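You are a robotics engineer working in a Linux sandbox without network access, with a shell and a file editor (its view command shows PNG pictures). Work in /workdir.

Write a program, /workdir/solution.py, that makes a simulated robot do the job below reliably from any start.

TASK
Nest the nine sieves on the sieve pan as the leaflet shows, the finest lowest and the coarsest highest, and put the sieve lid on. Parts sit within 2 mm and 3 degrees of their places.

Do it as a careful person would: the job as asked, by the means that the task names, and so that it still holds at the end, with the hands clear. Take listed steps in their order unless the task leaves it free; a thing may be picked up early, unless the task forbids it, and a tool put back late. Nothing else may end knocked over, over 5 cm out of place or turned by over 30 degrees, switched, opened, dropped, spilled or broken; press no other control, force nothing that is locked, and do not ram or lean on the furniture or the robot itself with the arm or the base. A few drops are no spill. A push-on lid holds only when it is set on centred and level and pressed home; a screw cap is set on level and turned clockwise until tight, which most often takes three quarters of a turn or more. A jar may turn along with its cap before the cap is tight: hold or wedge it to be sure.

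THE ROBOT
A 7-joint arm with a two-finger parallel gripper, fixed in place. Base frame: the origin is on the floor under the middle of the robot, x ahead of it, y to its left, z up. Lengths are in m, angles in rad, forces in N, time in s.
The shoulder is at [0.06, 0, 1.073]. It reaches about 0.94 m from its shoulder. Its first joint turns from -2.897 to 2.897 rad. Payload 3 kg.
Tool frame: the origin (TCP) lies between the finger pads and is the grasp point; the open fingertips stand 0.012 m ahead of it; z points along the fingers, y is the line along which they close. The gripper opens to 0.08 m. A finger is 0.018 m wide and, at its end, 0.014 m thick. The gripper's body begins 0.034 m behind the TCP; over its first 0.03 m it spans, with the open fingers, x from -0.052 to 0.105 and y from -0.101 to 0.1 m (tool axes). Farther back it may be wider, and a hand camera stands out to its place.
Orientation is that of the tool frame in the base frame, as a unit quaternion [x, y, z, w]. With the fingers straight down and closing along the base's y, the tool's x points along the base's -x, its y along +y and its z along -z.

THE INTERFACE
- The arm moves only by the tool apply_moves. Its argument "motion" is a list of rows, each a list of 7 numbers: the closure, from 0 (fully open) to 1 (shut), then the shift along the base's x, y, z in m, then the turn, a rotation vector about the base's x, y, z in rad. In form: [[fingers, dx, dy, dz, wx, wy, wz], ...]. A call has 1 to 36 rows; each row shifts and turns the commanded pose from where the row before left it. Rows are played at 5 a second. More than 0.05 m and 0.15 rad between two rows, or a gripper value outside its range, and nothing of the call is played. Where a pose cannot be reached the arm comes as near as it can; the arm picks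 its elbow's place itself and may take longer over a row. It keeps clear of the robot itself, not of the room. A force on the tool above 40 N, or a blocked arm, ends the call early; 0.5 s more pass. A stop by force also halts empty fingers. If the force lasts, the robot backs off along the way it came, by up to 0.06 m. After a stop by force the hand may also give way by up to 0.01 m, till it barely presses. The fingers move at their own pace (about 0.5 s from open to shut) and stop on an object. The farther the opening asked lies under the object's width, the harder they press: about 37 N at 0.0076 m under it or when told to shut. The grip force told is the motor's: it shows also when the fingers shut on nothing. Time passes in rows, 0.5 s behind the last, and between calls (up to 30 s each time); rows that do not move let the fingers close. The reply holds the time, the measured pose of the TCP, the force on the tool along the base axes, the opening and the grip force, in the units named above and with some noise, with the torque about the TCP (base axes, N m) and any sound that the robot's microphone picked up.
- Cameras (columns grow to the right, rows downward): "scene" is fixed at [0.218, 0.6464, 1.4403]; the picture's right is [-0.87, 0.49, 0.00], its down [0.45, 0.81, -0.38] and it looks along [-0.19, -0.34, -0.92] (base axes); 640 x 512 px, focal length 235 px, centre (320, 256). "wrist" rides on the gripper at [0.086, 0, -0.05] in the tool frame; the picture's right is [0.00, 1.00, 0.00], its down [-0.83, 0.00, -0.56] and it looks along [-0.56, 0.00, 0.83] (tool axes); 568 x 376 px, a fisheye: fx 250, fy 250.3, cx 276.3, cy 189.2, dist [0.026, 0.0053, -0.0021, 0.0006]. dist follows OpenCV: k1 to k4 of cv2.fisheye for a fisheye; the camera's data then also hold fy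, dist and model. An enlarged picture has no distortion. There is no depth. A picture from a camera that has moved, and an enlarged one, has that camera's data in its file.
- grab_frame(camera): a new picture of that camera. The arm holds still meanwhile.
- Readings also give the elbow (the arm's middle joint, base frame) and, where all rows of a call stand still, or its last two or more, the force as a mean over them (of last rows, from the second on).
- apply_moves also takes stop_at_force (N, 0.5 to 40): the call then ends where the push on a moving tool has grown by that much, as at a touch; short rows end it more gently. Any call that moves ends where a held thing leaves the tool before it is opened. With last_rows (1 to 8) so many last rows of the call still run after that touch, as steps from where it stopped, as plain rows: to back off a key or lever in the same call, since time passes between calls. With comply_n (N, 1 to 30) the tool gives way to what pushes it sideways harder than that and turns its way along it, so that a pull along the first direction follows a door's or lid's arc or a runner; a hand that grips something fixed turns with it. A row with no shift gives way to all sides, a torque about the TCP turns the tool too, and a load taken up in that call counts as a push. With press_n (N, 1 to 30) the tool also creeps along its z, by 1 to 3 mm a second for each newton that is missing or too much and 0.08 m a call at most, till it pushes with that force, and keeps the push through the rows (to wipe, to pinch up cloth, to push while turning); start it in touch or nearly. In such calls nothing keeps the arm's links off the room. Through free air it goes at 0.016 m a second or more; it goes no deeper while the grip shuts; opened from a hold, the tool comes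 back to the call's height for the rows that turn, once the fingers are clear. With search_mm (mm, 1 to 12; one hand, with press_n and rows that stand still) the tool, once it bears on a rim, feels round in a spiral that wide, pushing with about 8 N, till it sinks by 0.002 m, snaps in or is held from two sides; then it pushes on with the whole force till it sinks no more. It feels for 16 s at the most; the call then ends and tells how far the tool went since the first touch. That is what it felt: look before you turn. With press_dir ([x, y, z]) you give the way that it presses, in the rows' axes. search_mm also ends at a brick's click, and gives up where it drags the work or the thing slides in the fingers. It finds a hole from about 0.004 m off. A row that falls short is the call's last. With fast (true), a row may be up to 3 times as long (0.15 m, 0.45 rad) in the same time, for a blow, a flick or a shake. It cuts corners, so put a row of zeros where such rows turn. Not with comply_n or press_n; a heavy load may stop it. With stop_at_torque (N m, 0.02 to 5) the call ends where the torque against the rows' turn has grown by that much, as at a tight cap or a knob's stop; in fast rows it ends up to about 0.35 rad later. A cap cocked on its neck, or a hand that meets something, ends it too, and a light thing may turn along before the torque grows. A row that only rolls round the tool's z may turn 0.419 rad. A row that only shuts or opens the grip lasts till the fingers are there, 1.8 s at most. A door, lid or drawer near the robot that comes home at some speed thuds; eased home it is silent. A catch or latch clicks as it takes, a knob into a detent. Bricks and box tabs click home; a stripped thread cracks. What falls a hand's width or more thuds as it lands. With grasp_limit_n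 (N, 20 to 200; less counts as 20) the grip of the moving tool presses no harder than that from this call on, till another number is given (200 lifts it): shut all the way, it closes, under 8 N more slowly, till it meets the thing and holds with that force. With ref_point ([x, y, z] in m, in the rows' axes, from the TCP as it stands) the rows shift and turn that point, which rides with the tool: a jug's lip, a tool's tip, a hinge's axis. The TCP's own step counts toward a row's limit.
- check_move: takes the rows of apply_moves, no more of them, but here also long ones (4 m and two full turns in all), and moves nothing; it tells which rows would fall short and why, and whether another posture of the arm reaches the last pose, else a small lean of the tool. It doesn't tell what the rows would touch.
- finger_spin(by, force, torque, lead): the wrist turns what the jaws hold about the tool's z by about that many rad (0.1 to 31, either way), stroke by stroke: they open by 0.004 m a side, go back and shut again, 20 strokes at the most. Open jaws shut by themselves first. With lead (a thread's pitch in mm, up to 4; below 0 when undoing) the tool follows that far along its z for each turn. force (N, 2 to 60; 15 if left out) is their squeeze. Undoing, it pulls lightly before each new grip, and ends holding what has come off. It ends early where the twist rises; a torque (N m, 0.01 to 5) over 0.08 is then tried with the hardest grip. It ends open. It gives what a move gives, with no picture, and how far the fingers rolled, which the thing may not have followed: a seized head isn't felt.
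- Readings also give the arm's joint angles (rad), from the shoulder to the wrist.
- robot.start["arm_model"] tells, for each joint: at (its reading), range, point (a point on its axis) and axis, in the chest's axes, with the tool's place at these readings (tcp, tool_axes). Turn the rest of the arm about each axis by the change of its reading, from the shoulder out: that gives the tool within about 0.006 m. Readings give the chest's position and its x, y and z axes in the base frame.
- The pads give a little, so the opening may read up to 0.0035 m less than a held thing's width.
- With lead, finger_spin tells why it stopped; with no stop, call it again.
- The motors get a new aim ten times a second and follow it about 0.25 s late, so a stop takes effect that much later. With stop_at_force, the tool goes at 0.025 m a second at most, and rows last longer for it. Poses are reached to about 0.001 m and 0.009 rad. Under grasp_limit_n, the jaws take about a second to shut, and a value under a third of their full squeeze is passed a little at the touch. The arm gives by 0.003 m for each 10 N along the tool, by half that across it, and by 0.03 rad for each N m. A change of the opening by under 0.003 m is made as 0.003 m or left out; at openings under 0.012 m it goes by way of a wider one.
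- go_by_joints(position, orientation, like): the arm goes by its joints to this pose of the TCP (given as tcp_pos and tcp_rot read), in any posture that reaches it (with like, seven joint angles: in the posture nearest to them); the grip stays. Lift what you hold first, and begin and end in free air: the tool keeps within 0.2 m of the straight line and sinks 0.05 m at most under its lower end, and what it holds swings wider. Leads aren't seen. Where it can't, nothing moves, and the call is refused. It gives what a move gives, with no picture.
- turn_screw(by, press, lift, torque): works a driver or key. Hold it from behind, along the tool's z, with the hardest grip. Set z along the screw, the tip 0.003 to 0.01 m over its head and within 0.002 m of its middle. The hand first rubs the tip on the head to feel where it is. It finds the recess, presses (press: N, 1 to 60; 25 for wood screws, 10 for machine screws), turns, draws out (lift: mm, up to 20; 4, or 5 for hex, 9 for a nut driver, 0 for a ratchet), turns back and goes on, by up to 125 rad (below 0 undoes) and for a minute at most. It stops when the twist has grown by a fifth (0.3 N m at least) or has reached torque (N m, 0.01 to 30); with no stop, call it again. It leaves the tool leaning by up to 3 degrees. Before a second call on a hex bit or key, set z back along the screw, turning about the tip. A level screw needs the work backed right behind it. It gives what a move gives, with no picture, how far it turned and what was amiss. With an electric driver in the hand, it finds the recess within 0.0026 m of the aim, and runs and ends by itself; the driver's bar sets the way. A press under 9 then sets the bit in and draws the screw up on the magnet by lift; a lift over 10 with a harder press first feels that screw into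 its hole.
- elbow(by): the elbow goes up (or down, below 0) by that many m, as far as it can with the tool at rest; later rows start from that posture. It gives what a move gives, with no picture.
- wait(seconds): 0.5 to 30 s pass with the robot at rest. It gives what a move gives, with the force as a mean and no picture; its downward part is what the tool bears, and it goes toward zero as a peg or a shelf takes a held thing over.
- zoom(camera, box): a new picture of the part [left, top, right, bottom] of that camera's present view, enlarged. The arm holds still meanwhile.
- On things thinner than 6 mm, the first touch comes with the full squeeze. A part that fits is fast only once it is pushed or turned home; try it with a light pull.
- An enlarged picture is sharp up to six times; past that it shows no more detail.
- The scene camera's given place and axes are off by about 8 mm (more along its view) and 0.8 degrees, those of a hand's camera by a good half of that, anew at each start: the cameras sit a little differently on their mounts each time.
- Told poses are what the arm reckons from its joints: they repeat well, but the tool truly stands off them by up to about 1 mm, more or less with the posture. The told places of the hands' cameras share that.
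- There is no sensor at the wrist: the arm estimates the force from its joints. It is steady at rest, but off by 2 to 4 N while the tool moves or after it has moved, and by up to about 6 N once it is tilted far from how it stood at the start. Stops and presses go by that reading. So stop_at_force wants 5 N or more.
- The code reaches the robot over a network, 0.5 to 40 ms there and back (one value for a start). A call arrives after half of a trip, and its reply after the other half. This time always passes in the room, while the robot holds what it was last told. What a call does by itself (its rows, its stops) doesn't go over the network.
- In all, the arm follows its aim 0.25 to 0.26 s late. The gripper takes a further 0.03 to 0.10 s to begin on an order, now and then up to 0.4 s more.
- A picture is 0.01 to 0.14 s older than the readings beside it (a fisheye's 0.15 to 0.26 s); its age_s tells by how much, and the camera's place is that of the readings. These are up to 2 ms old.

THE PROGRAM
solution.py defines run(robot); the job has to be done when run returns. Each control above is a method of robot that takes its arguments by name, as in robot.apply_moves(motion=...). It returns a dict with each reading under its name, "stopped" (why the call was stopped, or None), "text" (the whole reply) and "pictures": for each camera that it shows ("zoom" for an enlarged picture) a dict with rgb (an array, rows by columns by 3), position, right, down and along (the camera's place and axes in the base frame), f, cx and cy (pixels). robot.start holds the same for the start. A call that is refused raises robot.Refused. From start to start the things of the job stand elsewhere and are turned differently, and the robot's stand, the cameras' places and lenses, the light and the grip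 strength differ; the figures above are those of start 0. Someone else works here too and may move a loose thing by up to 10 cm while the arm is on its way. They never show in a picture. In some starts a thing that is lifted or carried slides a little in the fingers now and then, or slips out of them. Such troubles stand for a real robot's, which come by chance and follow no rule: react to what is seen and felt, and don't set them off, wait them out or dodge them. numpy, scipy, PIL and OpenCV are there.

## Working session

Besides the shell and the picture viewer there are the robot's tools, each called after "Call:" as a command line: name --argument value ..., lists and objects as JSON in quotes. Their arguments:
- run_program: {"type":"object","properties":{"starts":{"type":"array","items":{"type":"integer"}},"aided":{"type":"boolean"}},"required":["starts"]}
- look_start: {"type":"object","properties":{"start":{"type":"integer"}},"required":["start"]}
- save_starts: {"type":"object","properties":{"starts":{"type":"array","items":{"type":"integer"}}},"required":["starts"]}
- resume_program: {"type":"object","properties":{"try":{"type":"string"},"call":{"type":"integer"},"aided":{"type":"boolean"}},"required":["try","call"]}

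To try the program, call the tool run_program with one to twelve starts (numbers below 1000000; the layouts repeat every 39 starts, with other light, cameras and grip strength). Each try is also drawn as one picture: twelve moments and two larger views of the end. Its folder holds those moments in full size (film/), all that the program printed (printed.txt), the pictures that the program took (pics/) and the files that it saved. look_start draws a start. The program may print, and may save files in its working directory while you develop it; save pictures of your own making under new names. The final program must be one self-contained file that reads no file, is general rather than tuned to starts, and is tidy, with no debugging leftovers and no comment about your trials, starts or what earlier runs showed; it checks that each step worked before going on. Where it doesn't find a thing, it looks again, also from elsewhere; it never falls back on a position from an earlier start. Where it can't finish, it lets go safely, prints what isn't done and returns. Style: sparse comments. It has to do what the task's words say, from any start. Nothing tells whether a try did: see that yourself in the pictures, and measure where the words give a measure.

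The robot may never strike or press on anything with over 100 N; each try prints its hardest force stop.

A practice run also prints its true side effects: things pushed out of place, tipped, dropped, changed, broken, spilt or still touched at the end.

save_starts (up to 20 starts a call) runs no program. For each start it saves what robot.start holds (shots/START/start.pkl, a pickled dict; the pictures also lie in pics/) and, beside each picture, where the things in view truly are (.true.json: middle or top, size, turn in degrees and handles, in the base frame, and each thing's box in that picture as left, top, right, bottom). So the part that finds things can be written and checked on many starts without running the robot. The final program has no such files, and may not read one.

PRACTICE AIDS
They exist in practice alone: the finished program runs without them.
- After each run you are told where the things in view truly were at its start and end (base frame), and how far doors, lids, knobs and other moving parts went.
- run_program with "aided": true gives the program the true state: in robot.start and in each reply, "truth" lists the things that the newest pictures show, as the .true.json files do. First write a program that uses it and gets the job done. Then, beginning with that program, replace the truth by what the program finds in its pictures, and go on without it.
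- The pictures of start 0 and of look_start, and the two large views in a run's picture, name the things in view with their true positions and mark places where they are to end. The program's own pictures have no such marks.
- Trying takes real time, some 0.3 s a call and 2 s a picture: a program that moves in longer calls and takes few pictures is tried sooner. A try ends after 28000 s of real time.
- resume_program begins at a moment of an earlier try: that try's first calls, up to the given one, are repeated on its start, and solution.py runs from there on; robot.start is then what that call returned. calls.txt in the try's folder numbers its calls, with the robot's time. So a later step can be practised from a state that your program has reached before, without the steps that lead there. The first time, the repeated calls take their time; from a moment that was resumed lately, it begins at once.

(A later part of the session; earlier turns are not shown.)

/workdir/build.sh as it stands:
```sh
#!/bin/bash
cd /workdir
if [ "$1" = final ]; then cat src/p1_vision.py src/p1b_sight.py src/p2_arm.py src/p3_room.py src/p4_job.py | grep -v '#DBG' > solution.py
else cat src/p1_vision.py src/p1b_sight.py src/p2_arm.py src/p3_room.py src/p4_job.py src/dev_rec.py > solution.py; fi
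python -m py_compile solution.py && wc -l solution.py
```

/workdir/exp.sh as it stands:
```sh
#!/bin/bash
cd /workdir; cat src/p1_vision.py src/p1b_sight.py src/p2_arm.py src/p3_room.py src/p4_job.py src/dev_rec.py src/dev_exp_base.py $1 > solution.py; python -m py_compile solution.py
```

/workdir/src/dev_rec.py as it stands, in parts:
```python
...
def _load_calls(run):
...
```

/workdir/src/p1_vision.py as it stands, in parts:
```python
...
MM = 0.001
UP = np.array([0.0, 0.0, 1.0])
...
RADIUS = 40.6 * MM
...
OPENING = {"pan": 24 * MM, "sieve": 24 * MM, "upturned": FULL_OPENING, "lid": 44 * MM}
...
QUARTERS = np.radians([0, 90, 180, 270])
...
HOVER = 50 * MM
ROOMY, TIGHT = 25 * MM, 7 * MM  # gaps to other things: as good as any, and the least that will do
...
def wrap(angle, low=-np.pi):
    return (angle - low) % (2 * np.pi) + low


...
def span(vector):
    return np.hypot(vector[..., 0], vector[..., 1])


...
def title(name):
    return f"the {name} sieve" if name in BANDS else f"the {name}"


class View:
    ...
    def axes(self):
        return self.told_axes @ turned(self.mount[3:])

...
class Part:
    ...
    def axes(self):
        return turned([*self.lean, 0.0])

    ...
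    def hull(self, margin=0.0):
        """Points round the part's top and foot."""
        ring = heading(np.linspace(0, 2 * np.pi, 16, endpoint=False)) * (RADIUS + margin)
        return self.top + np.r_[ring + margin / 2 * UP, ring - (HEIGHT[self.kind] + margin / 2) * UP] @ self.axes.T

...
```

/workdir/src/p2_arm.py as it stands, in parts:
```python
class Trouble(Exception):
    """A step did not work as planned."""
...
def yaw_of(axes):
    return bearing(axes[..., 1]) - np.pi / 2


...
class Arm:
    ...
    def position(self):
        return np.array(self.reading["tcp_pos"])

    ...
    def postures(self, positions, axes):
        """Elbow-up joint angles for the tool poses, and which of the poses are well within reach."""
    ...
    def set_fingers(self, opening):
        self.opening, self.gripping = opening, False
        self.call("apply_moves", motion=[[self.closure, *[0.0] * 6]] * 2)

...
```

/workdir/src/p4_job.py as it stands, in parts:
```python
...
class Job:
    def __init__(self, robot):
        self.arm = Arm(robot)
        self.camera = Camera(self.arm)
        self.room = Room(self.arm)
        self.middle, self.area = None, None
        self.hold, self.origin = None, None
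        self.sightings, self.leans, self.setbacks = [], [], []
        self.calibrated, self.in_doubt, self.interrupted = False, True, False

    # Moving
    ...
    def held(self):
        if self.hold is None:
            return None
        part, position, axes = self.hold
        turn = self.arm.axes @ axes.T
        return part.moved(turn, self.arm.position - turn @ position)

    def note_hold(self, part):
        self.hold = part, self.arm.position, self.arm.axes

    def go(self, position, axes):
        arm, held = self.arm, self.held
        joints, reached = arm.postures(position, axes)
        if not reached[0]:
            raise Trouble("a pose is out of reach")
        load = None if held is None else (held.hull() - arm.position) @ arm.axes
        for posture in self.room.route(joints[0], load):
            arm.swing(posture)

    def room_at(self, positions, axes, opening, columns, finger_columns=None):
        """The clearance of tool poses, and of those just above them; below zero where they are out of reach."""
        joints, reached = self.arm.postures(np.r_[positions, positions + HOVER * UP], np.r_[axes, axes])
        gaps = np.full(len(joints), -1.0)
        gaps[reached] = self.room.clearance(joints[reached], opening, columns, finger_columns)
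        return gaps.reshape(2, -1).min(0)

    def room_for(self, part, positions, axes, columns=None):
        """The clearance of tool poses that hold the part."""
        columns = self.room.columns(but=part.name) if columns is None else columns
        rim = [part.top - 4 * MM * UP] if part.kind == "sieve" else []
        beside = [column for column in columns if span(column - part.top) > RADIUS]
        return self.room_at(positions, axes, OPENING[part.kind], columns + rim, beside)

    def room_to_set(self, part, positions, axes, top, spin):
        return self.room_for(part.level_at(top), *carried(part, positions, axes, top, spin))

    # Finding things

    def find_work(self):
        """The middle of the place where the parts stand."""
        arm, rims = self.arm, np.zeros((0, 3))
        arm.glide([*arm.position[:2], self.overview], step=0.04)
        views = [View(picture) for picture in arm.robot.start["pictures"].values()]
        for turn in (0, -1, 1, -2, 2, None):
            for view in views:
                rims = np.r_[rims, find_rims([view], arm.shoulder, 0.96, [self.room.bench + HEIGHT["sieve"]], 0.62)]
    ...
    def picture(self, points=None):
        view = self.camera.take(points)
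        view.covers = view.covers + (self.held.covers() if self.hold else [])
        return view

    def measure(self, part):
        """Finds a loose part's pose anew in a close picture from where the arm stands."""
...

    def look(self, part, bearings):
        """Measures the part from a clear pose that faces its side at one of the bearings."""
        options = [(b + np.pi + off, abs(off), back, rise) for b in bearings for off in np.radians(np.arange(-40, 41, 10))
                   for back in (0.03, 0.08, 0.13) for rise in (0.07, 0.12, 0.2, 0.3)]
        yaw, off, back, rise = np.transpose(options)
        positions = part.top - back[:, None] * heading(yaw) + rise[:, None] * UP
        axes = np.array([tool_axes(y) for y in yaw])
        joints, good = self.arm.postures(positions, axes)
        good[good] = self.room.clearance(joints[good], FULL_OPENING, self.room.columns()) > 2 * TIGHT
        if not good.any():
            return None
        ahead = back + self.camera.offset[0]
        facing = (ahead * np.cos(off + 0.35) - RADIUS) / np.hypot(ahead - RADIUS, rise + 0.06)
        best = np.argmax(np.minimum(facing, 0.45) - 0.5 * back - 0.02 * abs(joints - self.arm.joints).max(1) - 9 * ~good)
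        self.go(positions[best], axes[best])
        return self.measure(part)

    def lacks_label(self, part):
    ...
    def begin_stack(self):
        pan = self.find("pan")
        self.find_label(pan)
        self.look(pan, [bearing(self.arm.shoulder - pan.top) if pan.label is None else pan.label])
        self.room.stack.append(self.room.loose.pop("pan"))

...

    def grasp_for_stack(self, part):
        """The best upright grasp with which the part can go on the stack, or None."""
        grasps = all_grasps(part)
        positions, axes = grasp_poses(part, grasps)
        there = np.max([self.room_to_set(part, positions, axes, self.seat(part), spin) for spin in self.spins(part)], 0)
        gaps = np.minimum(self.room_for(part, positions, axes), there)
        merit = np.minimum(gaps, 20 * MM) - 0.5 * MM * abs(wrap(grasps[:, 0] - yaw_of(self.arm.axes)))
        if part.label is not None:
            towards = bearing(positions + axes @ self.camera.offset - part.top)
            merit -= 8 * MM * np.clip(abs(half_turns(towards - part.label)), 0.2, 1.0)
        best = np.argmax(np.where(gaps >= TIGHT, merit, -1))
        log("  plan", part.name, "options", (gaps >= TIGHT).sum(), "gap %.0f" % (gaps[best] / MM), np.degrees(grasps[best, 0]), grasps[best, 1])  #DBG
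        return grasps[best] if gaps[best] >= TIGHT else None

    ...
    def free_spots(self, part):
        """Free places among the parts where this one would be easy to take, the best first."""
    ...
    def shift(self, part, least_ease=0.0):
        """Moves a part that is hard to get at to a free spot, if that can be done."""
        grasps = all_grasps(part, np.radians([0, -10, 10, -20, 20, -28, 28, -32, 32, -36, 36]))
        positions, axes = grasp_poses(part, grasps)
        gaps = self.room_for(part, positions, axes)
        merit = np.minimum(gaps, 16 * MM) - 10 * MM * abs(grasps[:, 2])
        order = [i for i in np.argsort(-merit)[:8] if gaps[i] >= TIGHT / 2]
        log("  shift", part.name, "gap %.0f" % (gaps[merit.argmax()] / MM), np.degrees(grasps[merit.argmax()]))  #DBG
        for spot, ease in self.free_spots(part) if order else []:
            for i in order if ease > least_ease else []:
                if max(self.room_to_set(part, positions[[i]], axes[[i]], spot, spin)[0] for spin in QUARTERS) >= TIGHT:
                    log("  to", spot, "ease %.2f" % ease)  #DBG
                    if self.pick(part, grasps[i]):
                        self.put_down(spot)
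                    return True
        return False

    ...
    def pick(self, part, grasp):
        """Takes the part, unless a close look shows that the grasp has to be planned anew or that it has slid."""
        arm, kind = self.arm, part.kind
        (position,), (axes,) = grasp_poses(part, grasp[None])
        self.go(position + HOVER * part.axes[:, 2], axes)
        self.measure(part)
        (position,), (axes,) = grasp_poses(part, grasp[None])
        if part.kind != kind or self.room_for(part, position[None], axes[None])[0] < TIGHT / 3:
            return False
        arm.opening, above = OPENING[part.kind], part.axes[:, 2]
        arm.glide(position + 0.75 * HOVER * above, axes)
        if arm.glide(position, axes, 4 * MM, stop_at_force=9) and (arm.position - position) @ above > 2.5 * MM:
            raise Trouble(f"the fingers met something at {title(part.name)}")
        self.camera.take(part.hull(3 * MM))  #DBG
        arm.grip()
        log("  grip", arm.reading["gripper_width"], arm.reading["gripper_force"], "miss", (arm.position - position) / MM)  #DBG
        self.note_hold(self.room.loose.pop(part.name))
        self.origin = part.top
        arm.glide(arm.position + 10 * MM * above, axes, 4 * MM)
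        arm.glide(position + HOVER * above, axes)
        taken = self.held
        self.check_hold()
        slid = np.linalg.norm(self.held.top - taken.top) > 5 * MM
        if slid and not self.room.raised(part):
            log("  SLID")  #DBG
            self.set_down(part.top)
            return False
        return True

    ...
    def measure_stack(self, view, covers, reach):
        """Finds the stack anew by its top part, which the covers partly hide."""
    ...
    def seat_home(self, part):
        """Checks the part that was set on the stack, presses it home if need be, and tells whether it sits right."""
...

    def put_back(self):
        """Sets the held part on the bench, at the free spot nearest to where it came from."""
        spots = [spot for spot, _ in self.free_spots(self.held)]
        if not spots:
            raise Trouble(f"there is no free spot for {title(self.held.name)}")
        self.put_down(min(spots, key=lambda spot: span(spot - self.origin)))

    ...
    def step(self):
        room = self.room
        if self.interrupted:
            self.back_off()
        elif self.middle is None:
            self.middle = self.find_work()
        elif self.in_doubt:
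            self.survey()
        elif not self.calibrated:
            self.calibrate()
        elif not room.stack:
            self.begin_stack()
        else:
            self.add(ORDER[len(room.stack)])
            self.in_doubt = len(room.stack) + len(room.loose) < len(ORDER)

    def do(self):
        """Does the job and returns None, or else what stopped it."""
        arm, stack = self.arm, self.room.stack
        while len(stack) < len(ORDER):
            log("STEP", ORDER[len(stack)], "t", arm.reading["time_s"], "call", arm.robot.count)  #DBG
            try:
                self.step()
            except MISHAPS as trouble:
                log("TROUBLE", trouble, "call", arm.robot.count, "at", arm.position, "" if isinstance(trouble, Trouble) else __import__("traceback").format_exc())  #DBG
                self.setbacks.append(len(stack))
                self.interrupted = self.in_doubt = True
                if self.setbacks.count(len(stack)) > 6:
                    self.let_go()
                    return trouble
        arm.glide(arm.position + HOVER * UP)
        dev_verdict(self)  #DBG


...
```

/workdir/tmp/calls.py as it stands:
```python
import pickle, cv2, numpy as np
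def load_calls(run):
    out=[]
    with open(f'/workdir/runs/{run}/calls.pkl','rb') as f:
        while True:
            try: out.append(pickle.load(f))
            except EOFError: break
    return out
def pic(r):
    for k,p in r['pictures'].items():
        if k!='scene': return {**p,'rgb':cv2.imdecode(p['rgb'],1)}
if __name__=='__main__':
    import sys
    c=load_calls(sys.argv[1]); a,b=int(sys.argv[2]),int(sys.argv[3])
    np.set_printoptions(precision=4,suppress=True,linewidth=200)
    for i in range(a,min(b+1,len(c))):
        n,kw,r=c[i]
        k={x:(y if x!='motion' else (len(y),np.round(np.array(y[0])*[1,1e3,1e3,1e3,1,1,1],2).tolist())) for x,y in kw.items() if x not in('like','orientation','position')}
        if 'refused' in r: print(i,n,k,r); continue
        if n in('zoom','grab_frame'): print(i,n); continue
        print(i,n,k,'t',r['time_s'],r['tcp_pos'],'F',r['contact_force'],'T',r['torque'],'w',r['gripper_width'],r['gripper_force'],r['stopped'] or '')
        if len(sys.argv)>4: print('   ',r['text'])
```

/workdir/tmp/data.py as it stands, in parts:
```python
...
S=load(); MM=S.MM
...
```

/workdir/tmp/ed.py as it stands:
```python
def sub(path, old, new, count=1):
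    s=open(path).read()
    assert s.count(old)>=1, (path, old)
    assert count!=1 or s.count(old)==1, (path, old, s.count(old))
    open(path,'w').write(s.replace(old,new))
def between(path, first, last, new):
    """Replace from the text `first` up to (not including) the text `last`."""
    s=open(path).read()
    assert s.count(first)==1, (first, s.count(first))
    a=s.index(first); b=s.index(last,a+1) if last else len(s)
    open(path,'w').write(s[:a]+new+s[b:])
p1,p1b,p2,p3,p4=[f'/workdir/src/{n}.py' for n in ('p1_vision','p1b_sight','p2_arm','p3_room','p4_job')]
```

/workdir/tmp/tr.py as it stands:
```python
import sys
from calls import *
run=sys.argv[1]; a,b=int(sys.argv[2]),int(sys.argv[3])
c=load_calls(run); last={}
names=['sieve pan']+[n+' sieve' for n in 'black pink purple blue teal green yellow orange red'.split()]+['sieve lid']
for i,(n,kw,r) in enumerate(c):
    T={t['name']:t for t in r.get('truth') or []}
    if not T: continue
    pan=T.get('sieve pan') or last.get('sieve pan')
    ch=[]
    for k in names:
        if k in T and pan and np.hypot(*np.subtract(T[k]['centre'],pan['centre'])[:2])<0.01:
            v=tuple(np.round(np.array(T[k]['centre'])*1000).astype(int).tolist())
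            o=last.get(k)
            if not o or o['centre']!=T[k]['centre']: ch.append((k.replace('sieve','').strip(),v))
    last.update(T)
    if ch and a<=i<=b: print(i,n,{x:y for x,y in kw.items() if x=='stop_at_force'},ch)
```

```bash
cd /workdir/tmp; echo == 41; awk '/^STEP yellow/,/^STEP orange/' ../runs/027_start41/log.txt | cut -c1-220; echo == 35; awk '/^STEP orange/,0' ../runs/027_start35/log.txt | cut -c1-220 | head -70
```

```text
== 41
STEP yellow t 529.5 call 609
  plan yellow options 63 gap 25 80.0 1.0
  measure yellow sieve sup 1.00 moved [-0.01  0.24  0.34] lean [0. 0.] label -129.9 q 0.39 | true 740-773 tilt 0 err [0.9 0.1] lab 0.1
  grip 0.0024 43.2 miss [-0.54  0.7   0.11]
  held sup 0.95 in tool [  0.12 -38.62  -2.59] lean [0.65 0.02] label change 0.4 q 0.55 | true 787-821 tilt 1 err [ 1.  -0.1] lab 0.0
  held sup 0.93 in tool [  0.09 -38.58  -2.51] lean [ 0.75 -0.05] label change 0.3 q 0.55 | true 954-987 tilt 0 err [0.5 0.6] lab -0.6
  stack sup 0.97 [ 0.15 -0.12  0.03] | true 893-926 tilt 0 err [ 0.1 -0.1]
  miss [  0.33  -0.13 -34.89] lean [-0.07 -0.05] spin 0.0
  held sup 0.94 in tool [  0.06 -38.6   -2.5 ] lean [ 0.7  -0.01] label change -0.0 q 0.55 | true 930-963 tilt 0 err [0.2 0.7] lab -0.6
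  stack sup 1.00 [-0.11  0.21 -0.16] | true 893-926 tilt 0 err [-0.   0.2]
  miss [  0.53  -0.06 -11.24] lean [-0.07 -0.12] spin 0.0
  pause [ 0.77 -0.24  2.64] False bias [-0.22  0.53]
  lowered [ 0.77 -0.04  0.24] False [-0.7, -0.9, 5.3] [0.05, 0.25, 0.11]
  stack sup 1.00 [0.18 0.12 0.25] | true 893-926 tilt 0 err [0.1 0.3]
  INSPECT sup 0.99 offset [0.18 0.41 0.08] drift [ 0.4  -0.11] lean [0.01 0.02] turn 0.1 q 0.38 | true 919-952 tilt 0 err [0.3 0.7] lab -0.5
  SIGHT sup 0.67 rows 24 chain [ 0.37 -0.07] raw [0.52 0.08] drift [0.51 0.17] lean [0.57 0.02] TRUE [0. 0.]
STEP orange t 559.9 call 637
== 35
STEP orange t 531.7 call 537
  plan orange options 57 gap 25 119.99999999999999 1.0
  measure orange sieve sup 0.99 moved [-0.47  0.63  0.34] lean [0. 0.] label -89.9 q 0.39 | true 740-773 tilt 0 err [1.4 0.5] lab 0.1
  grip 0.0025 33.1 miss [ 0.33 -0.19  0.26]
  held sup 0.96 in tool [ -0.15 -38.91  -5.49] lean [-0.31 -0.47] label change -0.0 q 0.57 | true 789-823 tilt 0 err [0.8 0.7] lab 0.1
DROPPED orange stack [0.33 0.43 0.98] {'name': 'orange sieve', 'centre': [0.319, 0.428, 0.966], 'size': [0.081, 0.08, 0.033], 'yaw': 164.0, 'tilt': 27, 'foot_top_z': [0.925, 1.007]} call 556
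TROUBLE dropped on purpose call 556 at [0.29 0.42 1.04] 
STEP orange t 556.1 call 556
STEP orange t 558.5 call 558
  find stack sup 0.86 [0.77 0.17 0.01]
  find stack sup 0.63 [6.8  3.28 0.94]
  find stack sup 0.07 [-36.72 105.22   0.01]
  find stack sup 0.80 [-0.49 -0.61 -0.01]
survey 5 bench 740.8 mount [-0.02  0.57 -2.73  4.51 -2.35  9.14] missing ['orange'] labels 1
  band orange score 0.18 [320.13 426.88 968.28] [-0.49 -0.21  0.85]
  odd rim orange [313.64 424.04 979.48] sieve sup 0.78 [313.48 424.37 981.13] [ 12.63 -24.97] known True apart 31
  odd rim orange [313.64 424.04 979.48] sieve sup 0.83 [308.93 428.83 971.54] [ 12.86 -26.58] known True apart 22
  odd rim orange [313.64 424.04 979.48] sieve sup 0.82 [308.86 428.87 971.38] [ 12.86 -26.66] known True apart 22
  odd rim orange [316.17 425.35 982.31] sieve sup 0.69 [314.53 427.19 977.23] [ -0.21 -32.1 ] known False apart 28
  odd rim orange [316.17 425.35 982.31] sieve sup 0.71 [319.58 427.65 974.42] [-1.48 -0.14] known False apart 22
  odd rim orange [316.17 425.35 982.31] sieve sup 0.45 [323.32 414.63 773.94] [0. 0.] known False apart 13
  odd rim orange [285.89 629.54 773.8 ] upturned sup 0.74 [284.53 623.19 789.2 ] [11.93 -0.36] known False apart 16
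  odd rim orange [454.89 310.49 773.8 ] sieve sup 0.72 [456.28 308.55 751.92] [-14.09 -13.77] known False apart 9
  odd rim orange [463.27 304.29 773.8 ] sieve sup 0.90 [459.58 305.25 739.97] [-0.34  0.27] known False apart 22
  odd rim orange [273.84 624.46 803.3 ] upturned sup 0.83 [269.66 620.82 822.67] [  6.94 -10.75] known False apart 51
  odd rim orange [287.7  615.52 803.3 ] upturned sup 0.75 [285.07 617.68 803.43] [12.63 -0.35] known False apart 32
  odd rim orange [465.03 302.67 803.3 ] upturned sup 1.00 [464.29 301.22 809.91] [-0.04 -0.05] known False apart 48
  fallen orange sieve [316.25 432.37 957.19] [-0.44 -0.21  0.87] {'name': 'orange sieve', 'centre': [0.319, 0.428, 0.966], 'size': [0.081, 0.08, 0.033], 'yaw': 164.0, 'tilt': 27, 'foot_top_z': [0.925, 1.007]}
STEP orange t 589.3 call 639
  measure orange sieve sup 0.75 moved [ 3.76 -4.24  9.93] lean [ 12.05 -24.54] label False | true 925-1007 tilt 27 err [-6.3 -3.4]
  measure orange sieve sup 0.90 moved [-0.02 -0.11 -0.13] lean [ 12.58 -24.68] label 77.5 q 0.16 | true 925-1007 tilt 27 err [-6.3 -3.5] lab 3.5
  plan orange options 60 gap 15 119.99999999999999 1.0
  measure orange sieve sup 0.87 moved [0.   0.15 0.02] lean [ 12.4  -24.59] label -102.8 q 0.36 | true 925-1007 tilt 27 err [-6.3 -3.4] lab 3.2
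  grip 0.0082 33.0 miss [-0.26 -0.37  0.  ]
  held sup 0.78 in tool [ -1.73 -40.21  -8.17] lean [-3.97  4.87] label change -1.8 q 0.53 | true 970-1058 tilt 33 err [-8.4 -3.3] lab 4.4
  held sup 0.80 in tool [ -1.74 -40.01  -8.3 ] lean [-4.11  5.02] label change 0.2 q 0.53 | true 980-1013 tilt 0 err [ 1.2 -0.4] lab 0.2
  stack sup 0.06 [ 2.56 -4.12  0.23] | true 924-1011 tilt 31 err [18.7  0.2]
TROUBLE the stack is not where it was call 661 at [0.28 0.41 1.01] 
STEP orange t 655.5 call 661
TROUBLE there is no room to set the orange sieve down call 662 at [0.28 0.41 1.06] 
STEP orange t 656.9 call 662
TROUBLE there is no room to set the orange sieve down call 663 at [0.28 0.41 1.11] 
STEP orange t 658.3 call 663
TROUBLE there is no room to set the orange sieve down call 664 at [0.28 0.41 1.16] 
STEP orange t 659.9 call 664
TROUBLE there is no room to set the orange sieve down call 665 at [0.28 0.41 1.21] 
STEP orange t 661.3 call 665
TROUBLE there is no room to set the orange sieve down call 666 at [0.28 0.41 1.26] 
```

```bash
cd /workdir/tmp; echo == 32; awk '/DROPPED/,0' ../runs/027_start32/log.txt | cut -c1-220 | head -50
```

```text
== 32
DROPPED pink lean [0.78 0.13 0.79] {'name': 'pink sieve', 'centre': [0.786, 0.132, 0.774], 'size': [0.081, 0.08, 0.033], 'yaw': 93.0, 'tilt': 35, 'foot_top_z': [0.731, 0.817]} call 212
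TROUBLE dropped on purpose call 212 at [0.76 0.16 0.86] 
STEP pink t 210.6 call 212
STEP pink t 213.1 call 214
  find stack sup 0.88 [-0.43 -0.12 -0.17]
  find stack sup 0.74 [-0.08  0.01 -0.64]
  find stack sup 0.96 [-0.07  0.85 -0.67]
survey 19 bench 739.9 mount [-0.47 -0.16 -4.62 -6.12 -0.07 -2.08] missing ['pink', 'purple'] labels 6
  band pink score 0.14 [790.75 135.73 768.34] [-0.43 -0.52  0.74]
  odd rim pink [785.02 128.9  778.14] sieve sup 0.86 [777.09 128.2  787.72] [ 12.7  -32.39] known True apart 151
  fallen pink sieve [785.85 131.64 774.17] [-0.53 -0.21  0.82] {'name': 'pink sieve', 'centre': [0.786, 0.132, 0.774], 'size': [0.081, 0.08, 0.033], 'yaw': 93.0, 'tilt': 35, 'foot_top_z': [0.731, 0.817]}
  band purple score 0.09 [1257.02  473.27  774.38] [-0.    0.86  0.51]
  odd rim purple [441.36 242.72 825.88] sieve sup 0.90 [442.24 244.52 771.16] [0. 0.] known False apart 2
  odd rim purple [381.56 428.84 772.9 ] upturned sup 1.00 [380.74 427.82 766.41] [  1.25 -10.59] known False apart 6
  odd rim purple [385.56 426.84 772.9 ] sieve sup 0.73 [385.02 421.89 774.4 ] [24.3  0.9] known False apart 3
  odd rim purple [549.55  34.84 772.9 ] sieve sup 0.74 [545.59  38.16 766.02] [-16.11 -13.66] known False apart 7
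  odd rim purple [637.56 104.84 772.9 ] sieve sup 0.68 [641.5  108.96 751.87] [ 14.4 -15.2] known False apart 23
  odd rim purple [658.54 -13.13 772.9 ] sieve sup 0.55 [660.24 -13.41 756.7 ] [ -1.59 -10.51] known False apart 17
  odd rim purple [545.76  38.48 772.9 ] upturned sup 1.00 [546.7   34.99 767.96] [2.1  0.03] known False apart 5
  odd rim purple [787.56 132.84 772.9 ] sieve sup 0.47 [793.15 136.5  760.49] [ 17.67 -23.7 ] known False apart 33
  odd rim purple [763.68 -68.57 772.9 ] upturned sup 0.81 [769.62 -65.4  761.84] [ -1.   -26.94] known False apart 6
  odd rim purple [376.69 425.81 802.4 ] sieve sup 0.46 [383.33 428.23 771.96] [0. 0.] known False apart 1
  odd rim purple [388.3  412.11 802.4 ] sieve sup 0.74 [385.95 416.06 784.42] [25.1   2.25] known False apart 15
  odd rim purple [541.84  45.1  802.4 ] sieve sup 0.57 [541.54  43.05 778.44] [-13.73 -14.57] known False apart 8
  odd rim purple [629.81  97.88 802.4 ] sieve sup 0.54 [630.33  97.74 787.99] [ 14.02 -13.3 ] known False apart 17
  odd rim purple [649.55 -13.09 802.4 ] sieve sup 0.69 [651.52 -14.34 777.58] [ -1.39 -18.41] known False apart 6
  odd rim purple [543.45  35.47 802.4 ] sieve sup 0.79 [547.96  36.34 767.56] [ 3.13 -4.42] known False apart 6
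  odd rim purple [748.45 -65.24 802.4 ] upturned sup 0.69 [753.76 -64.25 793.91] [ -0.72 -27.05] known False apart 37
STEP pink t 242.1 call 296
  measure pink sieve sup 1.00 moved [ 7.01  1.12 -6.42] lean [ 12.47 -31.93] label False | true 731-817 tilt 35 err [-1.9 -2.7]
  measure pink sieve sup 0.94 moved [-6.4  -0.77  6.82] lean [ 12.49 -32.46] label -0.4 q 0.26 | true 731-817 tilt 35 err [-8.3 -3.4] lab -3.4
  plan pink options 26 gap 9 160.0 -1.0
TROUBLE a pose is out of reach call 302 at [0.79 0.1  0.85] 
STEP pink t 291.1 call 302
STEP pink t 295.1 call 304
  find stack sup 0.93 [ 0.41 -0.71  0.03]
  find stack sup 0.72 [-0.44  0.01 -0.5 ]
  find stack sup 0.90 [0.19 0.42 0.12]
survey 20 bench 739.9 mount [-0.47 -0.16 -4.62 -6.12 -0.07 -2.08] missing ['pink', 'purple'] labels 6
  band pink score 0.12 [1054.04 -458.59  747.31] [ 0.76 -0.04  0.65]
  odd rim pink [441.52 242.44 825.88] sieve sup 0.60 [434.85 249.1  800.48] [-18.65 -17.74] known False apart 6
  odd rim pink [441.52 242.44 825.88] sieve sup 0.87 [442.17 244.66 771.09] [0. 0.] known False apart 3
  odd rim pink [381.56 428.84 772.9 ] sieve sup 0.77 [384.32 429.13 772.59] [0. 0.] known False apart 1
  odd rim pink [701.95 293.95 772.9 ] upturned sup 0.47 [701.37 298.34 771.32] [  6.65 -16.63] known False apart 9
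  odd rim pink [637.56 104.84 772.9 ] upturned sup 0.75 [627.57 107.83 797.25] [ -3.24 -12.01] known False apart 26
  odd rim pink [549.52  34.82 772.9 ] sieve sup 0.69 [545.11  38.82 766.62] [-18.25 -17.11] known False apart 6
  odd rim pink [797.56 124.84 772.9 ] sieve sup 0.76 [777.76 128.01 787.07] [ 12.95 -32.38] known True apart 152
  odd rim pink [637.56 104.84 772.9 ] upturned sup 0.77 [633.49  98.92 788.9 ] [ 8.31 -7.75] known False apart 17
  odd rim pink [657.7  -12.26 772.9 ] sieve sup 0.96 [656.72 -14.72 772.38] [0. 0.] known False apart 1
  odd rim pink [546.82  37.44 772.9 ] sieve sup 0.71 [549.3   38.87 756.26] [13.32 -0.24] known False apart 18
```

```bash
cd /workdir/tmp; cat ../runs/02[2-7]*/log.txt | grep "^  grip" | awk '{print int($2*1000+0.5)}' | sort -n | uniq -c | tr '\n' ';'; echo; python tr.py 027_start41 640 760 | cut -c1-200 | head; python - <<'E'
from data import *
last=None
for i,(n,kw,r) in enumerate(S._load_calls('027_start41')):
    for t in r.get('truth') or []:
        if t['name']=='yellow sieve' and i>636 and (last is None or abs(t['yaw']-last)>2): print(i,n,t['yaw'],t['tilt']); last=t['yaw']
E
grep -n "DROPPED\|TROUBLE" ../runs/027_start41/log.txt | cut -c1-60,150-260 | tail -4
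```

```text
     38 2;    367 3;      6 4;      1 6;      1 8;      8 20;     35 21;      3 73;      3 74;
654 apply_moves {} [('orange', (361, 576, 967))]
655 apply_moves {} [('orange', (358, 577, 966))]
753 apply_moves {} [('pan', (356, 578, 755)), ('black', (356, 578, 779)), ('pink', (357, 578, 805)), ('purple', (357, 577, 831)), ('blue', (358, 577, 857)), ('teal', (358, 577, 883)), ('green', (359, 
754 apply_moves {} [('yellow', (356, 577, 944)), ('orange', (354, 579, 976))]
758 go_by_joints {} [('green', (358, 577, 909)), ('yellow', (359, 577, 935)), ('orange', (355, 582, 993))]
637 zoom -154.0 0
758 go_by_joints 160.0 0
183:DROPPED orange stack [0.36 0.57 0.98] {'name': 'orange s': 27, 'foot_top_z': [0.926, 1.006]} call 657
184:TROUBLE dropped on purpose call 657 at [0.39 0.55 1.04] 
238:DROPPED lid stack [0.36 0.57 1.02] {'name': 'sieve lid','foot_top_z': [0.993, 1.038]} call 830
239:TROUBLE dropped on purpose call 830 at [0.36 0.57 1.09] 
```

```bash
cd /workdir/tmp; cat > e31.py <<'E'
from ed import *
sub(p4,'''        self.calibrated, self.in_doubt, self.interrupted = False, True, False
''','''        self.calibrated, self.in_doubt, self.interrupted, self.shaken = False, True, False, False
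''')
sub(p4,'''    def room_at(self, positions, axes, opening, columns, finger_columns=None):
        """The clearance of tool poses, and of those just above them; below zero where they are out of reach."""
        joints, reached = self.arm.postures(np.r_[positions, positions + HOVER * UP], np.r_[axes, axes])
''','''    def room_at(self, positions, axes, opening, columns, finger_columns=None, above=UP):
        """The clearance of tool poses, and of those just above them; below zero where they are out of reach."""
        joints, reached = self.arm.postures(np.r_[positions, positions + HOVER * above], np.r_[axes, axes])
''')
sub(p4,'''        return self.room_at(positions, axes, OPENING[part.kind], columns + rim, beside)
''','''        return self.room_at(positions, axes, OPENING[part.kind], columns + rim, beside, part.axes[:, 2])
''')
sub(p4,'''    def look(self, part, bearings):
        """Measures the part from a clear pose that faces its side at one of the bearings."""
''','''    def look(self, part, bearings):
        return self.measure(part) if self.face(part, bearings) else None

    def face(self, part, bearings):
        """Goes to a clear pose that faces the part's side at one of the bearings, if there is any."""
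''')
sub(p4,'''        if not good.any():
            return None
''','''        if not good.any():
            return False
''')
sub(p4,'''        self.go(positions[best], axes[best])
        return self.measure(part)
''','''        self.go(positions[best], axes[best])
        return True
''')
sub(p4,'''    def grasp_for_stack(self, part):''','''    def liking(self, part, positions):
        """A merit for grasps: a tipped part is taken by its high side, and a grasp that failed is not always retried."""
        setbacks = self.setbacks.count(len(self.room.stack))
        chance = np.random.default_rng(len(self.setbacks)).normal(0, 2 * MM * max(setbacks - 1, 0), len(positions))
        return 0.5 * (positions[:, 2] - part.top[2]) + chance

    def grasp_for_stack(self, part):''')
sub(p4,'''        merit = np.minimum(gaps, 20 * MM) - 0.5 * MM * abs(wrap(grasps[:, 0] - yaw_of(self.arm.axes)))
''','''        merit = np.minimum(gaps, 20 * MM) + self.liking(part, positions)
        merit -= 0.5 * MM * abs(wrap(grasps[:, 0] - yaw_of(self.arm.axes)))
''')
sub(p4,'''        merit = np.minimum(gaps, 16 * MM) - 10 * MM * abs(grasps[:, 2])
        order = [i for i in np.argsort(-merit)[:8] if gaps[i] >= TIGHT / 2]
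''','''        merit = np.minimum(gaps, 16 * MM) - 10 * MM * abs(grasps[:, 2]) + self.liking(part, positions)
        order = [i for i in np.argsort(-merit) if gaps[i] >= TIGHT / 2][:8]
''')
sub(p4,'''                if max(self.room_to_set(part, positions[[i]], axes[[i]], spot, spin)[0] for spin in QUARTERS) >= TIGHT:
''','''                if self.can_set(part, positions[i], axes[i], spot):
''')
sub(p4,'''    # Finding things
''','''    def can_set(self, part, position, axes, top):
        return any(self.room_to_set(part, position[None], axes[None], top, spin)[0] >= TIGHT for spin in QUARTERS)

    # Finding things
''')
sub(p4,'''        spots = [spot for spot, _ in self.free_spots(self.held)]
        if not spots:
            raise Trouble(f"there is no free spot for {title(self.held.name)}")
''','''        arm, held = self.arm, self.held
        spots = [spot for spot, _ in self.free_spots(held) if self.can_set(held, arm.position, arm.axes, spot)]
        if not spots:
            raise Trouble(f"there is no free spot for {title(held.name)}")
''')
sub(p4,'''        self.note_hold(self.room.loose.pop(part.name))
''','''        if kind == "sieve" and arm.reading["gripper_width"] > 5.5 * MM:
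            arm.set_fingers(OPENING[kind])
            raise Trouble(f"the fingers caught more than the wall of {title(part.name)}")
        self.note_hold(self.room.loose.pop(part.name))
''')
sub(p4,'''    def put_back(self):''','''    def on_stack(self):
        """The parts that lie on the stack without being seated there."""
        return [part for part in self.room.loose.values() if span(part.middle - self.room.stack[0].top) < RADIUS]

    def check_stack(self):
        """Clears the stack of what has fallen on it, and tells whether its last sieve can stay as it sits."""
        room, top = self.room, self.room.stack[-1]
        for part in self.on_stack():
            if not part.on_side:
                self.shift(part)
        bearings = QUARTERS if room.stack[0].label is None else room.stack[0].label + QUARTERS[::2]
        if self.on_stack() or top.kind == "pan" or not self.face(top, bearings):
            return True
        with suppress(Trouble):
            self.measure_stack(self.picture(top.hull(10 * MM)), [], 7 * MM)
        room.loose[top.name] = room.stack.pop()
        return self.seat_home(top)

    def put_back(self):''')
sub(p4,'''            self.begin_stack()
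        else:
''','''            self.begin_stack()
        elif self.shaken:
            self.shaken = not self.check_stack()
        else:
''')
sub(p4,'self.interrupted = self.in_doubt = True','self.interrupted = self.in_doubt = self.shaken = True')
E
python e31.py; cd ..; ./build.sh; grep -n -B2 -A3 "\-(SKIRT - 1\|offsets\[:, 2\]" src/p3_room.py | head -20; grep -h "^  grip 0.006" -B3 -A3 runs/02[2-7]*/log.txt | cut -c1-200
```

```text
1827 solution.py
  measure orange sieve sup 0.88 moved [ 0.14  0.12 -0.52] lean [-12.22 -23.57] label -156.6 q 0.17 | true 926-1006 tilt 27 err [-6.3  4.2] lab 2.4
  plan orange options 62 gap 15 59.99999999999999 1.0
  measure orange sieve sup 0.88 moved [-0.63 -0.24 -0.01] lean [-12.17 -23.51] label -155.9 q 0.38 | true 926-1006 tilt 27 err [-6.9  4. ] lab 3.1
  grip 0.0062 43.2 miss [-0.17  1.45  2.18]
  held sup 0.77 in tool [  1.1  -39.14  -6.6 ] lean [0.2  4.93] label change -1.0 q 0.52 | true 969-1056 tilt 32 err [-7.6  4.1] lab 4.6
  held sup 0.91 in tool [  0.26 -38.73  -3.01] lean [-1.57  0.04] label change 0.9 q 0.56 | true 972-1015 tilt 5 err [-0.3 -1.9] lab 0.2
  stack sup 0.94 [ 4.68 -2.42  0.09] | true 919-952 tilt 0 err [-0.2 -0.1]
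```

```bash
cd /workdir; ./exp.sh tmp/e2.py; rm -f runs/00[2-9]*/calls.pkl runs/01[0-7]*/calls.pkl
```

```text
(no output)
```

Call:
run_program --starts '[32,35,41,44,59,71]' --aided true

```text
start 32: the program ran to its end; ended at 1043 s after 1157 calls; force stops 0; side effects: none; picture: runs/028_start32/film.png
truly, at the start (base frame, m): sieve pan middle [0.441, 0.242, 0.755], turned 50.0 degrees; black sieve middle [0.751, 0.076, 0.756], turned -37.0 degrees; pink sieve middle [0.303, 0.269, 0.756], turned 45.0 degrees; purple sieve middle [0.84, 0.153, 0.756], turned 170.0 degrees; blue sieve middle [0.543, 0.567, 0.756], turned -16.0 degrees; teal sieve middle [0.548, 0.036, 0.756], turned -125.0 degrees; green sieve middle [0.7, 0.294, 0.756], turned -99.0 degrees; yellow sieve middle [0.581, 0.164, 0.756], turned 35.0 degrees; orange sieve middle [0.384, 0.429, 0.756], turned 124.0 degrees; red sieve middle [0.536, 0.324, 0.756], turned 14.0 degrees; sieve lid middle [0.775, -0.071, 0.754], turned 83.0 degrees; height gauge middle [0.35, 0.774, 1.057], turned 135.0 degrees; height gauge probe middle [0.368, 0.792, 1.11], slid to 0.0 (shut 0.0, open 0.075)
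truly, at the end (base frame, m): sieve pan middle [0.442, 0.242, 0.755], turned 50.0 degrees; black sieve middle [0.442, 0.243, 0.779], turned 50.0 degrees; pink sieve middle [0.442, 0.243, 0.805], turned 50.0 degrees; purple sieve middle [0.442, 0.242, 0.831], turned -130.0 degrees; blue sieve middle [0.442, 0.242, 0.857], turned 50.0 degrees; teal sieve middle [0.442, 0.243, 0.883], turned -130.0 degrees; green sieve middle [0.441, 0.243, 0.909], turned -131.0 degrees; yellow sieve middle [0.442, 0.243, 0.935], turned 50.0 degrees; orange sieve middle [0.441, 0.243, 0.961], turned 50.0 degrees; red sieve middle [0.441, 0.242, 0.987], turned -129.0 degrees; sieve lid middle [0.441, 0.242, 1.011], turned 156.0 degrees
truly, parts that move: height gauge probe slides from 0 (shut) to 75 (open) mm: 0 at the start, 0 to 0 on the way, 0 at the end

start 35: the program ran to its end; ended at 901 s after 991 calls; force stops 0; side effects: none; picture: runs/028_start35/film.png
truly, at the start (base frame, m): sieve pan middle [0.316, 0.426, 0.755], turned 160.0 degrees; black sieve middle [0.677, 0.45, 0.756], turned -95.0 degrees; pink sieve middle [0.213, 0.538, 0.756], turned 165.0 degrees; purple sieve middle [0.566, 0.542, 0.756], turned -178.0 degrees; blue sieve middle [0.217, 0.793, 0.756], turned -107.0 degrees; teal sieve middle [0.396, 0.555, 0.756], turned -19.0 degrees; green sieve middle [0.475, 0.651, 0.756], turned -54.0 degrees; yellow sieve middle [0.501, 0.441, 0.756], turned -51.0 degrees; orange sieve middle [0.1, 0.666, 0.756], turned 180.0 degrees; red sieve middle [0.283, 0.631, 0.756], turned -44.0 degrees; sieve lid middle [0.459, 0.306, 0.754], turned 130.0 degrees
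truly, at the end (base frame, m): sieve pan middle [0.316, 0.426, 0.755], turned 160.0 degrees; black sieve middle [0.316, 0.427, 0.779], turned 160.0 degrees; pink sieve middle [0.316, 0.426, 0.805], turned 160.0 degrees; purple sieve middle [0.316, 0.426, 0.831], turned 160.0 degrees; blue sieve middle [0.316, 0.427, 0.857], turned 160.0 degrees; teal sieve middle [0.316, 0.427, 0.883], turned -20.0 degrees; green sieve middle [0.316, 0.427, 0.909], turned -20.0 degrees; yellow sieve middle [0.316, 0.427, 0.935], turned 160.0 degrees; orange sieve middle [0.316, 0.427, 0.961], turned -20.0 degrees; red sieve middle [0.316, 0.427, 0.987], turned -20.0 degrees; sieve lid middle [0.316, 0.426, 1.011], turned 137.0 degrees

start 41: the program ran to its end; ended at 1015 s after 1057 calls; force stops 0; side effects: none; picture: runs/028_start41/film.png
truly, at the start (base frame, m): sieve pan middle [0.353, 0.578, 0.755], turned -154.0 degrees; black sieve middle [0.584, 0.312, 0.756], turned -4.0 degrees; pink sieve middle [0.246, 0.382, 0.756], turned 133.0 degrees; purple sieve middle [0.492, 0.496, 0.756], turned 133.0 degrees; blue sieve middle [0.171, 0.744, 0.756], turned 130.0 degrees; teal sieve middle [0.325, 0.298, 0.756], turned -156.0 degrees; green sieve middle [0.299, 0.706, 0.756], turned -35.0 degrees; yellow sieve middle [0.426, 0.395, 0.756], turned 140.0 degrees; orange sieve middle [0.058, 0.664, 0.756], turned 169.0 degrees; red sieve middle [0.149, 0.563, 0.756], turned -38.0 degrees; sieve lid middle [0.478, 0.217, 0.754], turned 62.0 degrees; sieve leaflet middle [0.572, 0.691, 0.873], turned -39.0 degrees
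truly, at the end (base frame, m): sieve pan middle [0.354, 0.579, 0.755], turned -154.0 degrees; black sieve middle [0.354, 0.58, 0.779], turned 25.0 degrees; pink sieve middle [0.354, 0.58, 0.805], turned -155.0 degrees; purple sieve middle [0.354, 0.579, 0.831], turned -155.0 degrees; blue sieve middle [0.354, 0.579, 0.857], turned -155.0 degrees; teal sieve middle [0.354, 0.579, 0.883], turned -154.0 degrees; green sieve middle [0.354, 0.579, 0.909], turned 26.0 degrees; yellow sieve middle [0.354, 0.58, 0.935], turned -154.0 degrees; orange sieve middle [0.354, 0.58, 0.961], turned 25.0 degrees; red sieve middle [0.354, 0.58, 0.987], turned -153.0 degrees; sieve lid middle [0.353, 0.58, 1.011], turned -34.0 degrees; sieve leaflet middle [0.572, 0.691, 0.873], turned -39.0 degrees
truly, parts that move: height gauge probe slides from 0 (shut) to 75 (open) mm: 0 at the start, 0 to 0 on the way, 0 at the end

start 44: the program ran to its end; ended at 998 s after 1088 calls; force stops 0; side effects: none; picture: runs/028_start44/film.png
truly, at the start (base frame, m): sieve pan middle [0.357, 0.353, 0.755], turned -121.0 degrees; black sieve middle [0.56, 0.204, 0.756], turned 136.0 degrees; pink sieve middle [0.169, 0.447, 0.756], turned 144.0 degrees; purple sieve middle [0.651, 0.347, 0.756], turned -154.0 degrees; blue sieve middle [0.397, 0.58, 0.756], turned -110.0 degrees; teal sieve middle [0.337, 0.202, 0.756], turned -77.0 degrees; green sieve middle [0.248, 0.596, 0.756], turned -39.0 degrees; yellow sieve middle [0.514, 0.434, 0.756], turned 51.0 degrees; orange sieve middle [0.07, 0.531, 0.756], turned 180.0 degrees; red sieve middle [0.318, 0.495, 0.756], turned -133.0 degrees; sieve lid middle [0.474, 0.29, 0.754], turned 44.0 degrees
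truly, at the end (base frame, m): sieve pan middle [0.357, 0.353, 0.755], turned -121.0 degrees; black sieve middle [0.357, 0.353, 0.779], turned -121.0 degrees; pink sieve middle [0.357, 0.352, 0.805], turned -123.0 degrees; purple sieve middle [0.357, 0.352, 0.831], turned -121.0 degrees; blue sieve middle [0.357, 0.352, 0.857], turned -120.0 degrees; teal sieve middle [0.357, 0.352, 0.883], turned -121.0 degrees; green sieve middle [0.357, 0.352, 0.909], turned -121.0 degrees; yellow sieve middle [0.357, 0.352, 0.935], turned -121.0 degrees; orange sieve middle [0.357, 0.352, 0.961], turned 60.0 degrees; red sieve middle [0.356, 0.352, 0.987], turned -121.0 degrees; sieve lid middle [0.356, 0.353, 1.011], turned 3.0 degrees

start 59: the program ran to its end; ended at 346 s after 350 calls; force stops 0; side effects: none; picture: runs/028_start59/film.png
truly, at the start (base frame, m): sieve pan middle [0.431, 0.149, 0.755], turned 64.0 degrees; black sieve middle [0.485, 0.012, 0.756], turned 90.0 degrees; pink sieve middle [0.4, 0.288, 0.756], turned 60.0 degrees; purple sieve middle [0.606, 0.175, 0.756], turned -98.0 degrees; blue sieve middle [0.6, 0.443, 0.756], turned 177.0 degrees; teal sieve middle [0.356, 0.022, 0.756], turned 80.0 degrees; green sieve middle [0.635, 0.311, 0.756], turned -96.0 degrees; yellow sieve middle [0.663, -0.008, 0.756], turned -120.0 degrees; orange sieve middle [0.429, 0.411, 0.756], turned 99.0 degrees; red sieve middle [0.515, 0.295, 0.756], turned -89.0 degrees; sieve lid middle [0.394, -0.161, 0.754], turned -59.0 degrees; yellow lead middle [0.465, -0.404, 0.743]
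truly, at the end (base frame, m): sieve pan middle [0.431, 0.149, 0.755], turned 64.0 degrees; black sieve middle [0.431, 0.149, 0.779], turned 64.0 degrees; pink sieve middle [0.577, 0.065, 0.756], turned 69.0 degrees; purple sieve middle [0.606, 0.175, 0.756], turned -98.0 degrees; blue sieve middle [0.6, 0.443, 0.756], turned 177.0 degrees; teal sieve middle [0.522, 0.342, 0.756], turned 82.0 degrees; green sieve middle [0.635, 0.311, 0.756], turned -96.0 degrees; yellow sieve middle [0.663, -0.009, 0.756], turned -120.0 degrees; orange sieve middle [0.429, 0.411, 0.756], turned 99.0 degrees; red sieve middle [0.503, -0.098, 0.756], turned -178.0 degrees; sieve lid middle [0.394, -0.161, 0.754], turned -59.0 degrees; sieve leaflet middle [0.858, 0.117, 0.873], turned -90.0 degrees
Not done, as the pink sieve does not lie in the fingers as it should. Still to go on the stack: the pink sieve, the purple sieve, the blue sieve, the teal sieve, the green sieve, the yellow sieve, the orange sieve, the red sieve, the lid.

start 71: the program ran to its end; ended at 922 s after 977 calls; force stops 0; side effects: none; picture: runs/028_start71/film.png
truly, at the start (base frame, m): sieve pan middle [0.441, 0.242, 0.755], turned 50.0 degrees; black sieve middle [0.751, 0.076, 0.756], turned -37.0 degrees; pink sieve middle [0.303, 0.269, 0.756], turned 45.0 degrees; purple sieve middle [0.841, 0.153, 0.756], turned 170.0 degrees; blue sieve middle [0.544, 0.567, 0.756], turned -16.0 degrees; teal sieve middle [0.548, 0.036, 0.756], turned -125.0 degrees; green sieve middle [0.7, 0.294, 0.756], turned -99.0 degrees; yellow sieve middle [0.581, 0.164, 0.756], turned 35.0 degrees; orange sieve middle [0.384, 0.429, 0.756], turned 124.0 degrees; red sieve middle [0.536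, 0.324, 0.756], turned 14.0 degrees; sieve lid middle [0.775, -0.071, 0.754], turned 83.0 degrees
truly, at the end (base frame, m): sieve pan middle [0.441, 0.242, 0.755], turned 50.0 degrees; black sieve middle [0.442, 0.242, 0.779], turned 50.0 degrees; pink sieve middle [0.442, 0.242, 0.805], turned -130.0 degrees; purple sieve middle [0.442, 0.242, 0.831], turned -130.0 degrees; blue sieve middle [0.442, 0.242, 0.857], turned 50.0 degrees; teal sieve middle [0.442, 0.242, 0.883], turned -130.0 degrees; green sieve middle [0.442, 0.243, 0.909], turned 50.0 degrees; yellow sieve middle [0.443, 0.243, 0.935], turned 51.0 degrees; orange sieve middle [0.443, 0.242, 0.961], turned 50.0 degrees; red sieve middle [0.442, 0.242, 0.987], turned 50.0 degrees; sieve lid middle [0.443, 0.242, 1.011], turned 21.0 degrees
truly, parts that move: height gauge probe slides from 0 (shut) to 75 (open) mm: 0 at the start, 0 to 0 on the way, 0 at the end
```

```bash
cd /workdir/tmp; grep -v "odd rim\|find stack" ../runs/028_start59/log.txt | awk '/^STEP pink/,0' | cut -c1-220 | head -70
```

```text
STEP pink t 158.0 call 161
  shift teal gap 25 [ 10.  -57.3 -10. ]
  to [0.52 0.34 0.77] ease 0.76
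  measure teal sieve sup 0.97 moved [ 0.27 -0.4   0.07] lean [0. 0.] label False | true 740-773 tilt 0 err [-0.4 -0.3]
  grip 0.0027 33.9 miss [ 0.23 -0.63 -0.06]
  held sup 0.77 in tool [ 0.64 39.19 -4.19] lean [ 9.28 -0.24] label change False | true 790-824 tilt 0 err [-0.4  1.1]
  held sup 0.70 in tool [ 0.82 39.12 -4.37] lean [9.5  0.05] label change False | true 789-825 tilt 1 err [-0.6  0.4]
  put down [-0.13  0.61 -0.87] [0.8, -0.3, 1.5]
  measure teal sieve sup 0.90 moved [ 0.04 -0.98  1.07] lean [0. 0.] label False | true 740-773 tilt 0 err [ 0.3 -0.2]
  plan pink options 36 gap 21 0.0 1.0
  measure pink sieve sup 0.99 moved [-0.01 -0.27  0.47] lean [0. 0.] label 149.9 q 0.40 | true 740-773 tilt 0 err [ 0.3 -0.4] lab -0.1
  grip 0.0023 33.8 miss [-0.14  0.02  0.08]
  held sup 0.91 in tool [  0.15 -38.87  -5.61] lean [-0.07 -0.04] label change 0.2 q 0.58 | true 790-823 tilt 0 err [-0.  -0.1] lab -0.5
DROPPED pink lean [0.7  0.02 0.79] {'name': 'pink sieve', 'centre': [0.71, 0.027, 0.774], 'size': [0.081, 0.08, 0.033], 'yaw': 66.0, 'tilt': 35, 'foot_top_z': [0.73, 0.818]} call 205
TROUBLE dropped on purpose call 205 at [0.7  0.06 0.85] 
STEP pink t 212.4 call 205
STEP pink t 214.9 call 207
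survey 22 bench 739.6 mount [ 2.34 -4.26 -6.62  0.53  1.49  5.43] missing ['pink'] labels 6
  band pink score 0.43 [706.04  27.57 778.31] [0.57 0.32 0.75]
  fallen pink sieve [714.93  22.75 767.89] [0.46 0.34 0.82] {'name': 'pink sieve', 'centre': [0.71, 0.027, 0.774], 'size': [0.081, 0.08, 0.033], 'yaw': 66.0, 'tilt': 35, 'foot_top_z': [0.73, 0.818]}
STEP pink t 244.1 call 289
  stack sup 0.95 [ 0.55 -0.12  0.14] | true 763-796 tilt 0 err [-0.3 -0.1]
  INSPECT sup 0.96 offset [ 0.28  0.15 -0.47] drift [0.28 0.15] lean [-0.09  0.02] turn 0.1 q 0.45 | true 763-796 tilt 0 err [-0.3  0. ] lab -0.0
STEP pink t 263.8 call 293
  measure pink sieve sup 0.95 moved [-4.81  3.97  6.01] lean [-20.85  27.55] label -208.4 q 0.40 | true 730-818 tilt 35 err [7.8 5.4] lab -4.4
  plan pink options 0 gap -20 0.0 -1.0
  shift pink gap 16 [  0.  -57.3  36. ]
  to [0.54 0.02 0.77] ease 0.67
  measure pink sieve sup 0.91 moved [-0.44  0.08  0.33] lean [-20.81  27.74] label 151.5 q 0.30 | true 730-818 tilt 35 err [7.3 5.5] lab -4.5
  grip 0.0034 33.4 miss [-0.09  0.48 -0.07]
  held sup 0.91 in tool [-3.13 38.79 -4.96] lean [-19.77   0.1 ] label change -1.1 q 0.41 | true 771-859 tilt 35 err [7.5 5. ] lab -5.5
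  held sup 0.90 in tool [-3.1  38.84 -4.84] lean [-19.87   0.14] label change 0.9 q 0.41 | true 790-823 tilt 0 err [-0.4 -0.1] lab 0.6
TROUBLE the free spot is taken call 316 at [ 0.54 -0.02  0.78] 
STEP pink t 296.8 call 316
  held sup 0.47 in tool [ 5.68 36.44 -7.62] lean [-10.77  -6.86] label change 4.1 q 0.36 | true 777-813 tilt 1 err [-10.8  -0.7] lab 5.5
TROUBLE the pink sieve does not lie in the fingers as it should call 321 at [0.57 0.02 0.82] 
STEP pink t 302.6 call 321
  held sup 0.46 in tool [  7.42  33.65 -10.55] lean [-8.44 -2.48] label change 0.2 q 0.33 | true 778-813 tilt 1 err [-14.   -3.1] lab 1.5
TROUBLE the pink sieve does not lie in the fingers as it should call 326 at [0.57 0.02 0.82] 
STEP pink t 309.6 call 326
  held sup 0.47 in tool [  7.5   33.55 -10.65] lean [-8.18 -2.77] label change 0.2 q 0.33 | true 777-812 tilt 1 err [-14.3  -3.6] lab 1.5
TROUBLE the pink sieve does not lie in the fingers as it should call 331 at [0.57 0.02 0.82] 
STEP pink t 316.7 call 331
  held sup 0.46 in tool [  7.48  33.63 -10.49] lean [-8.3  -2.46] label change 0.2 q 0.33 | true 778-813 tilt 1 err [-13.8  -2.9] lab 1.5
TROUBLE the pink sieve does not lie in the fingers as it should call 336 at [0.57 0.02 0.82] 
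STEP pink t 323.6 call 336
  held sup 0.47 in tool [  7.79  33.55 -11.2 ] lean [-7.74 -3.35] label change 0.4 q 0.33 | true 778-812 tilt 1 err [-14.7  -2.7] lab 1.8
TROUBLE the pink sieve does not lie in the fingers as it should call 341 at [0.57 0.02 0.82] 
  held sup 0.47 in tool [  7.49  33.92 -10.34] lean [-8.38 -3.17] label change 0.6 q 0.33 | true 778-812 tilt 1 err [-14.5  -2.4] lab 1.8
```

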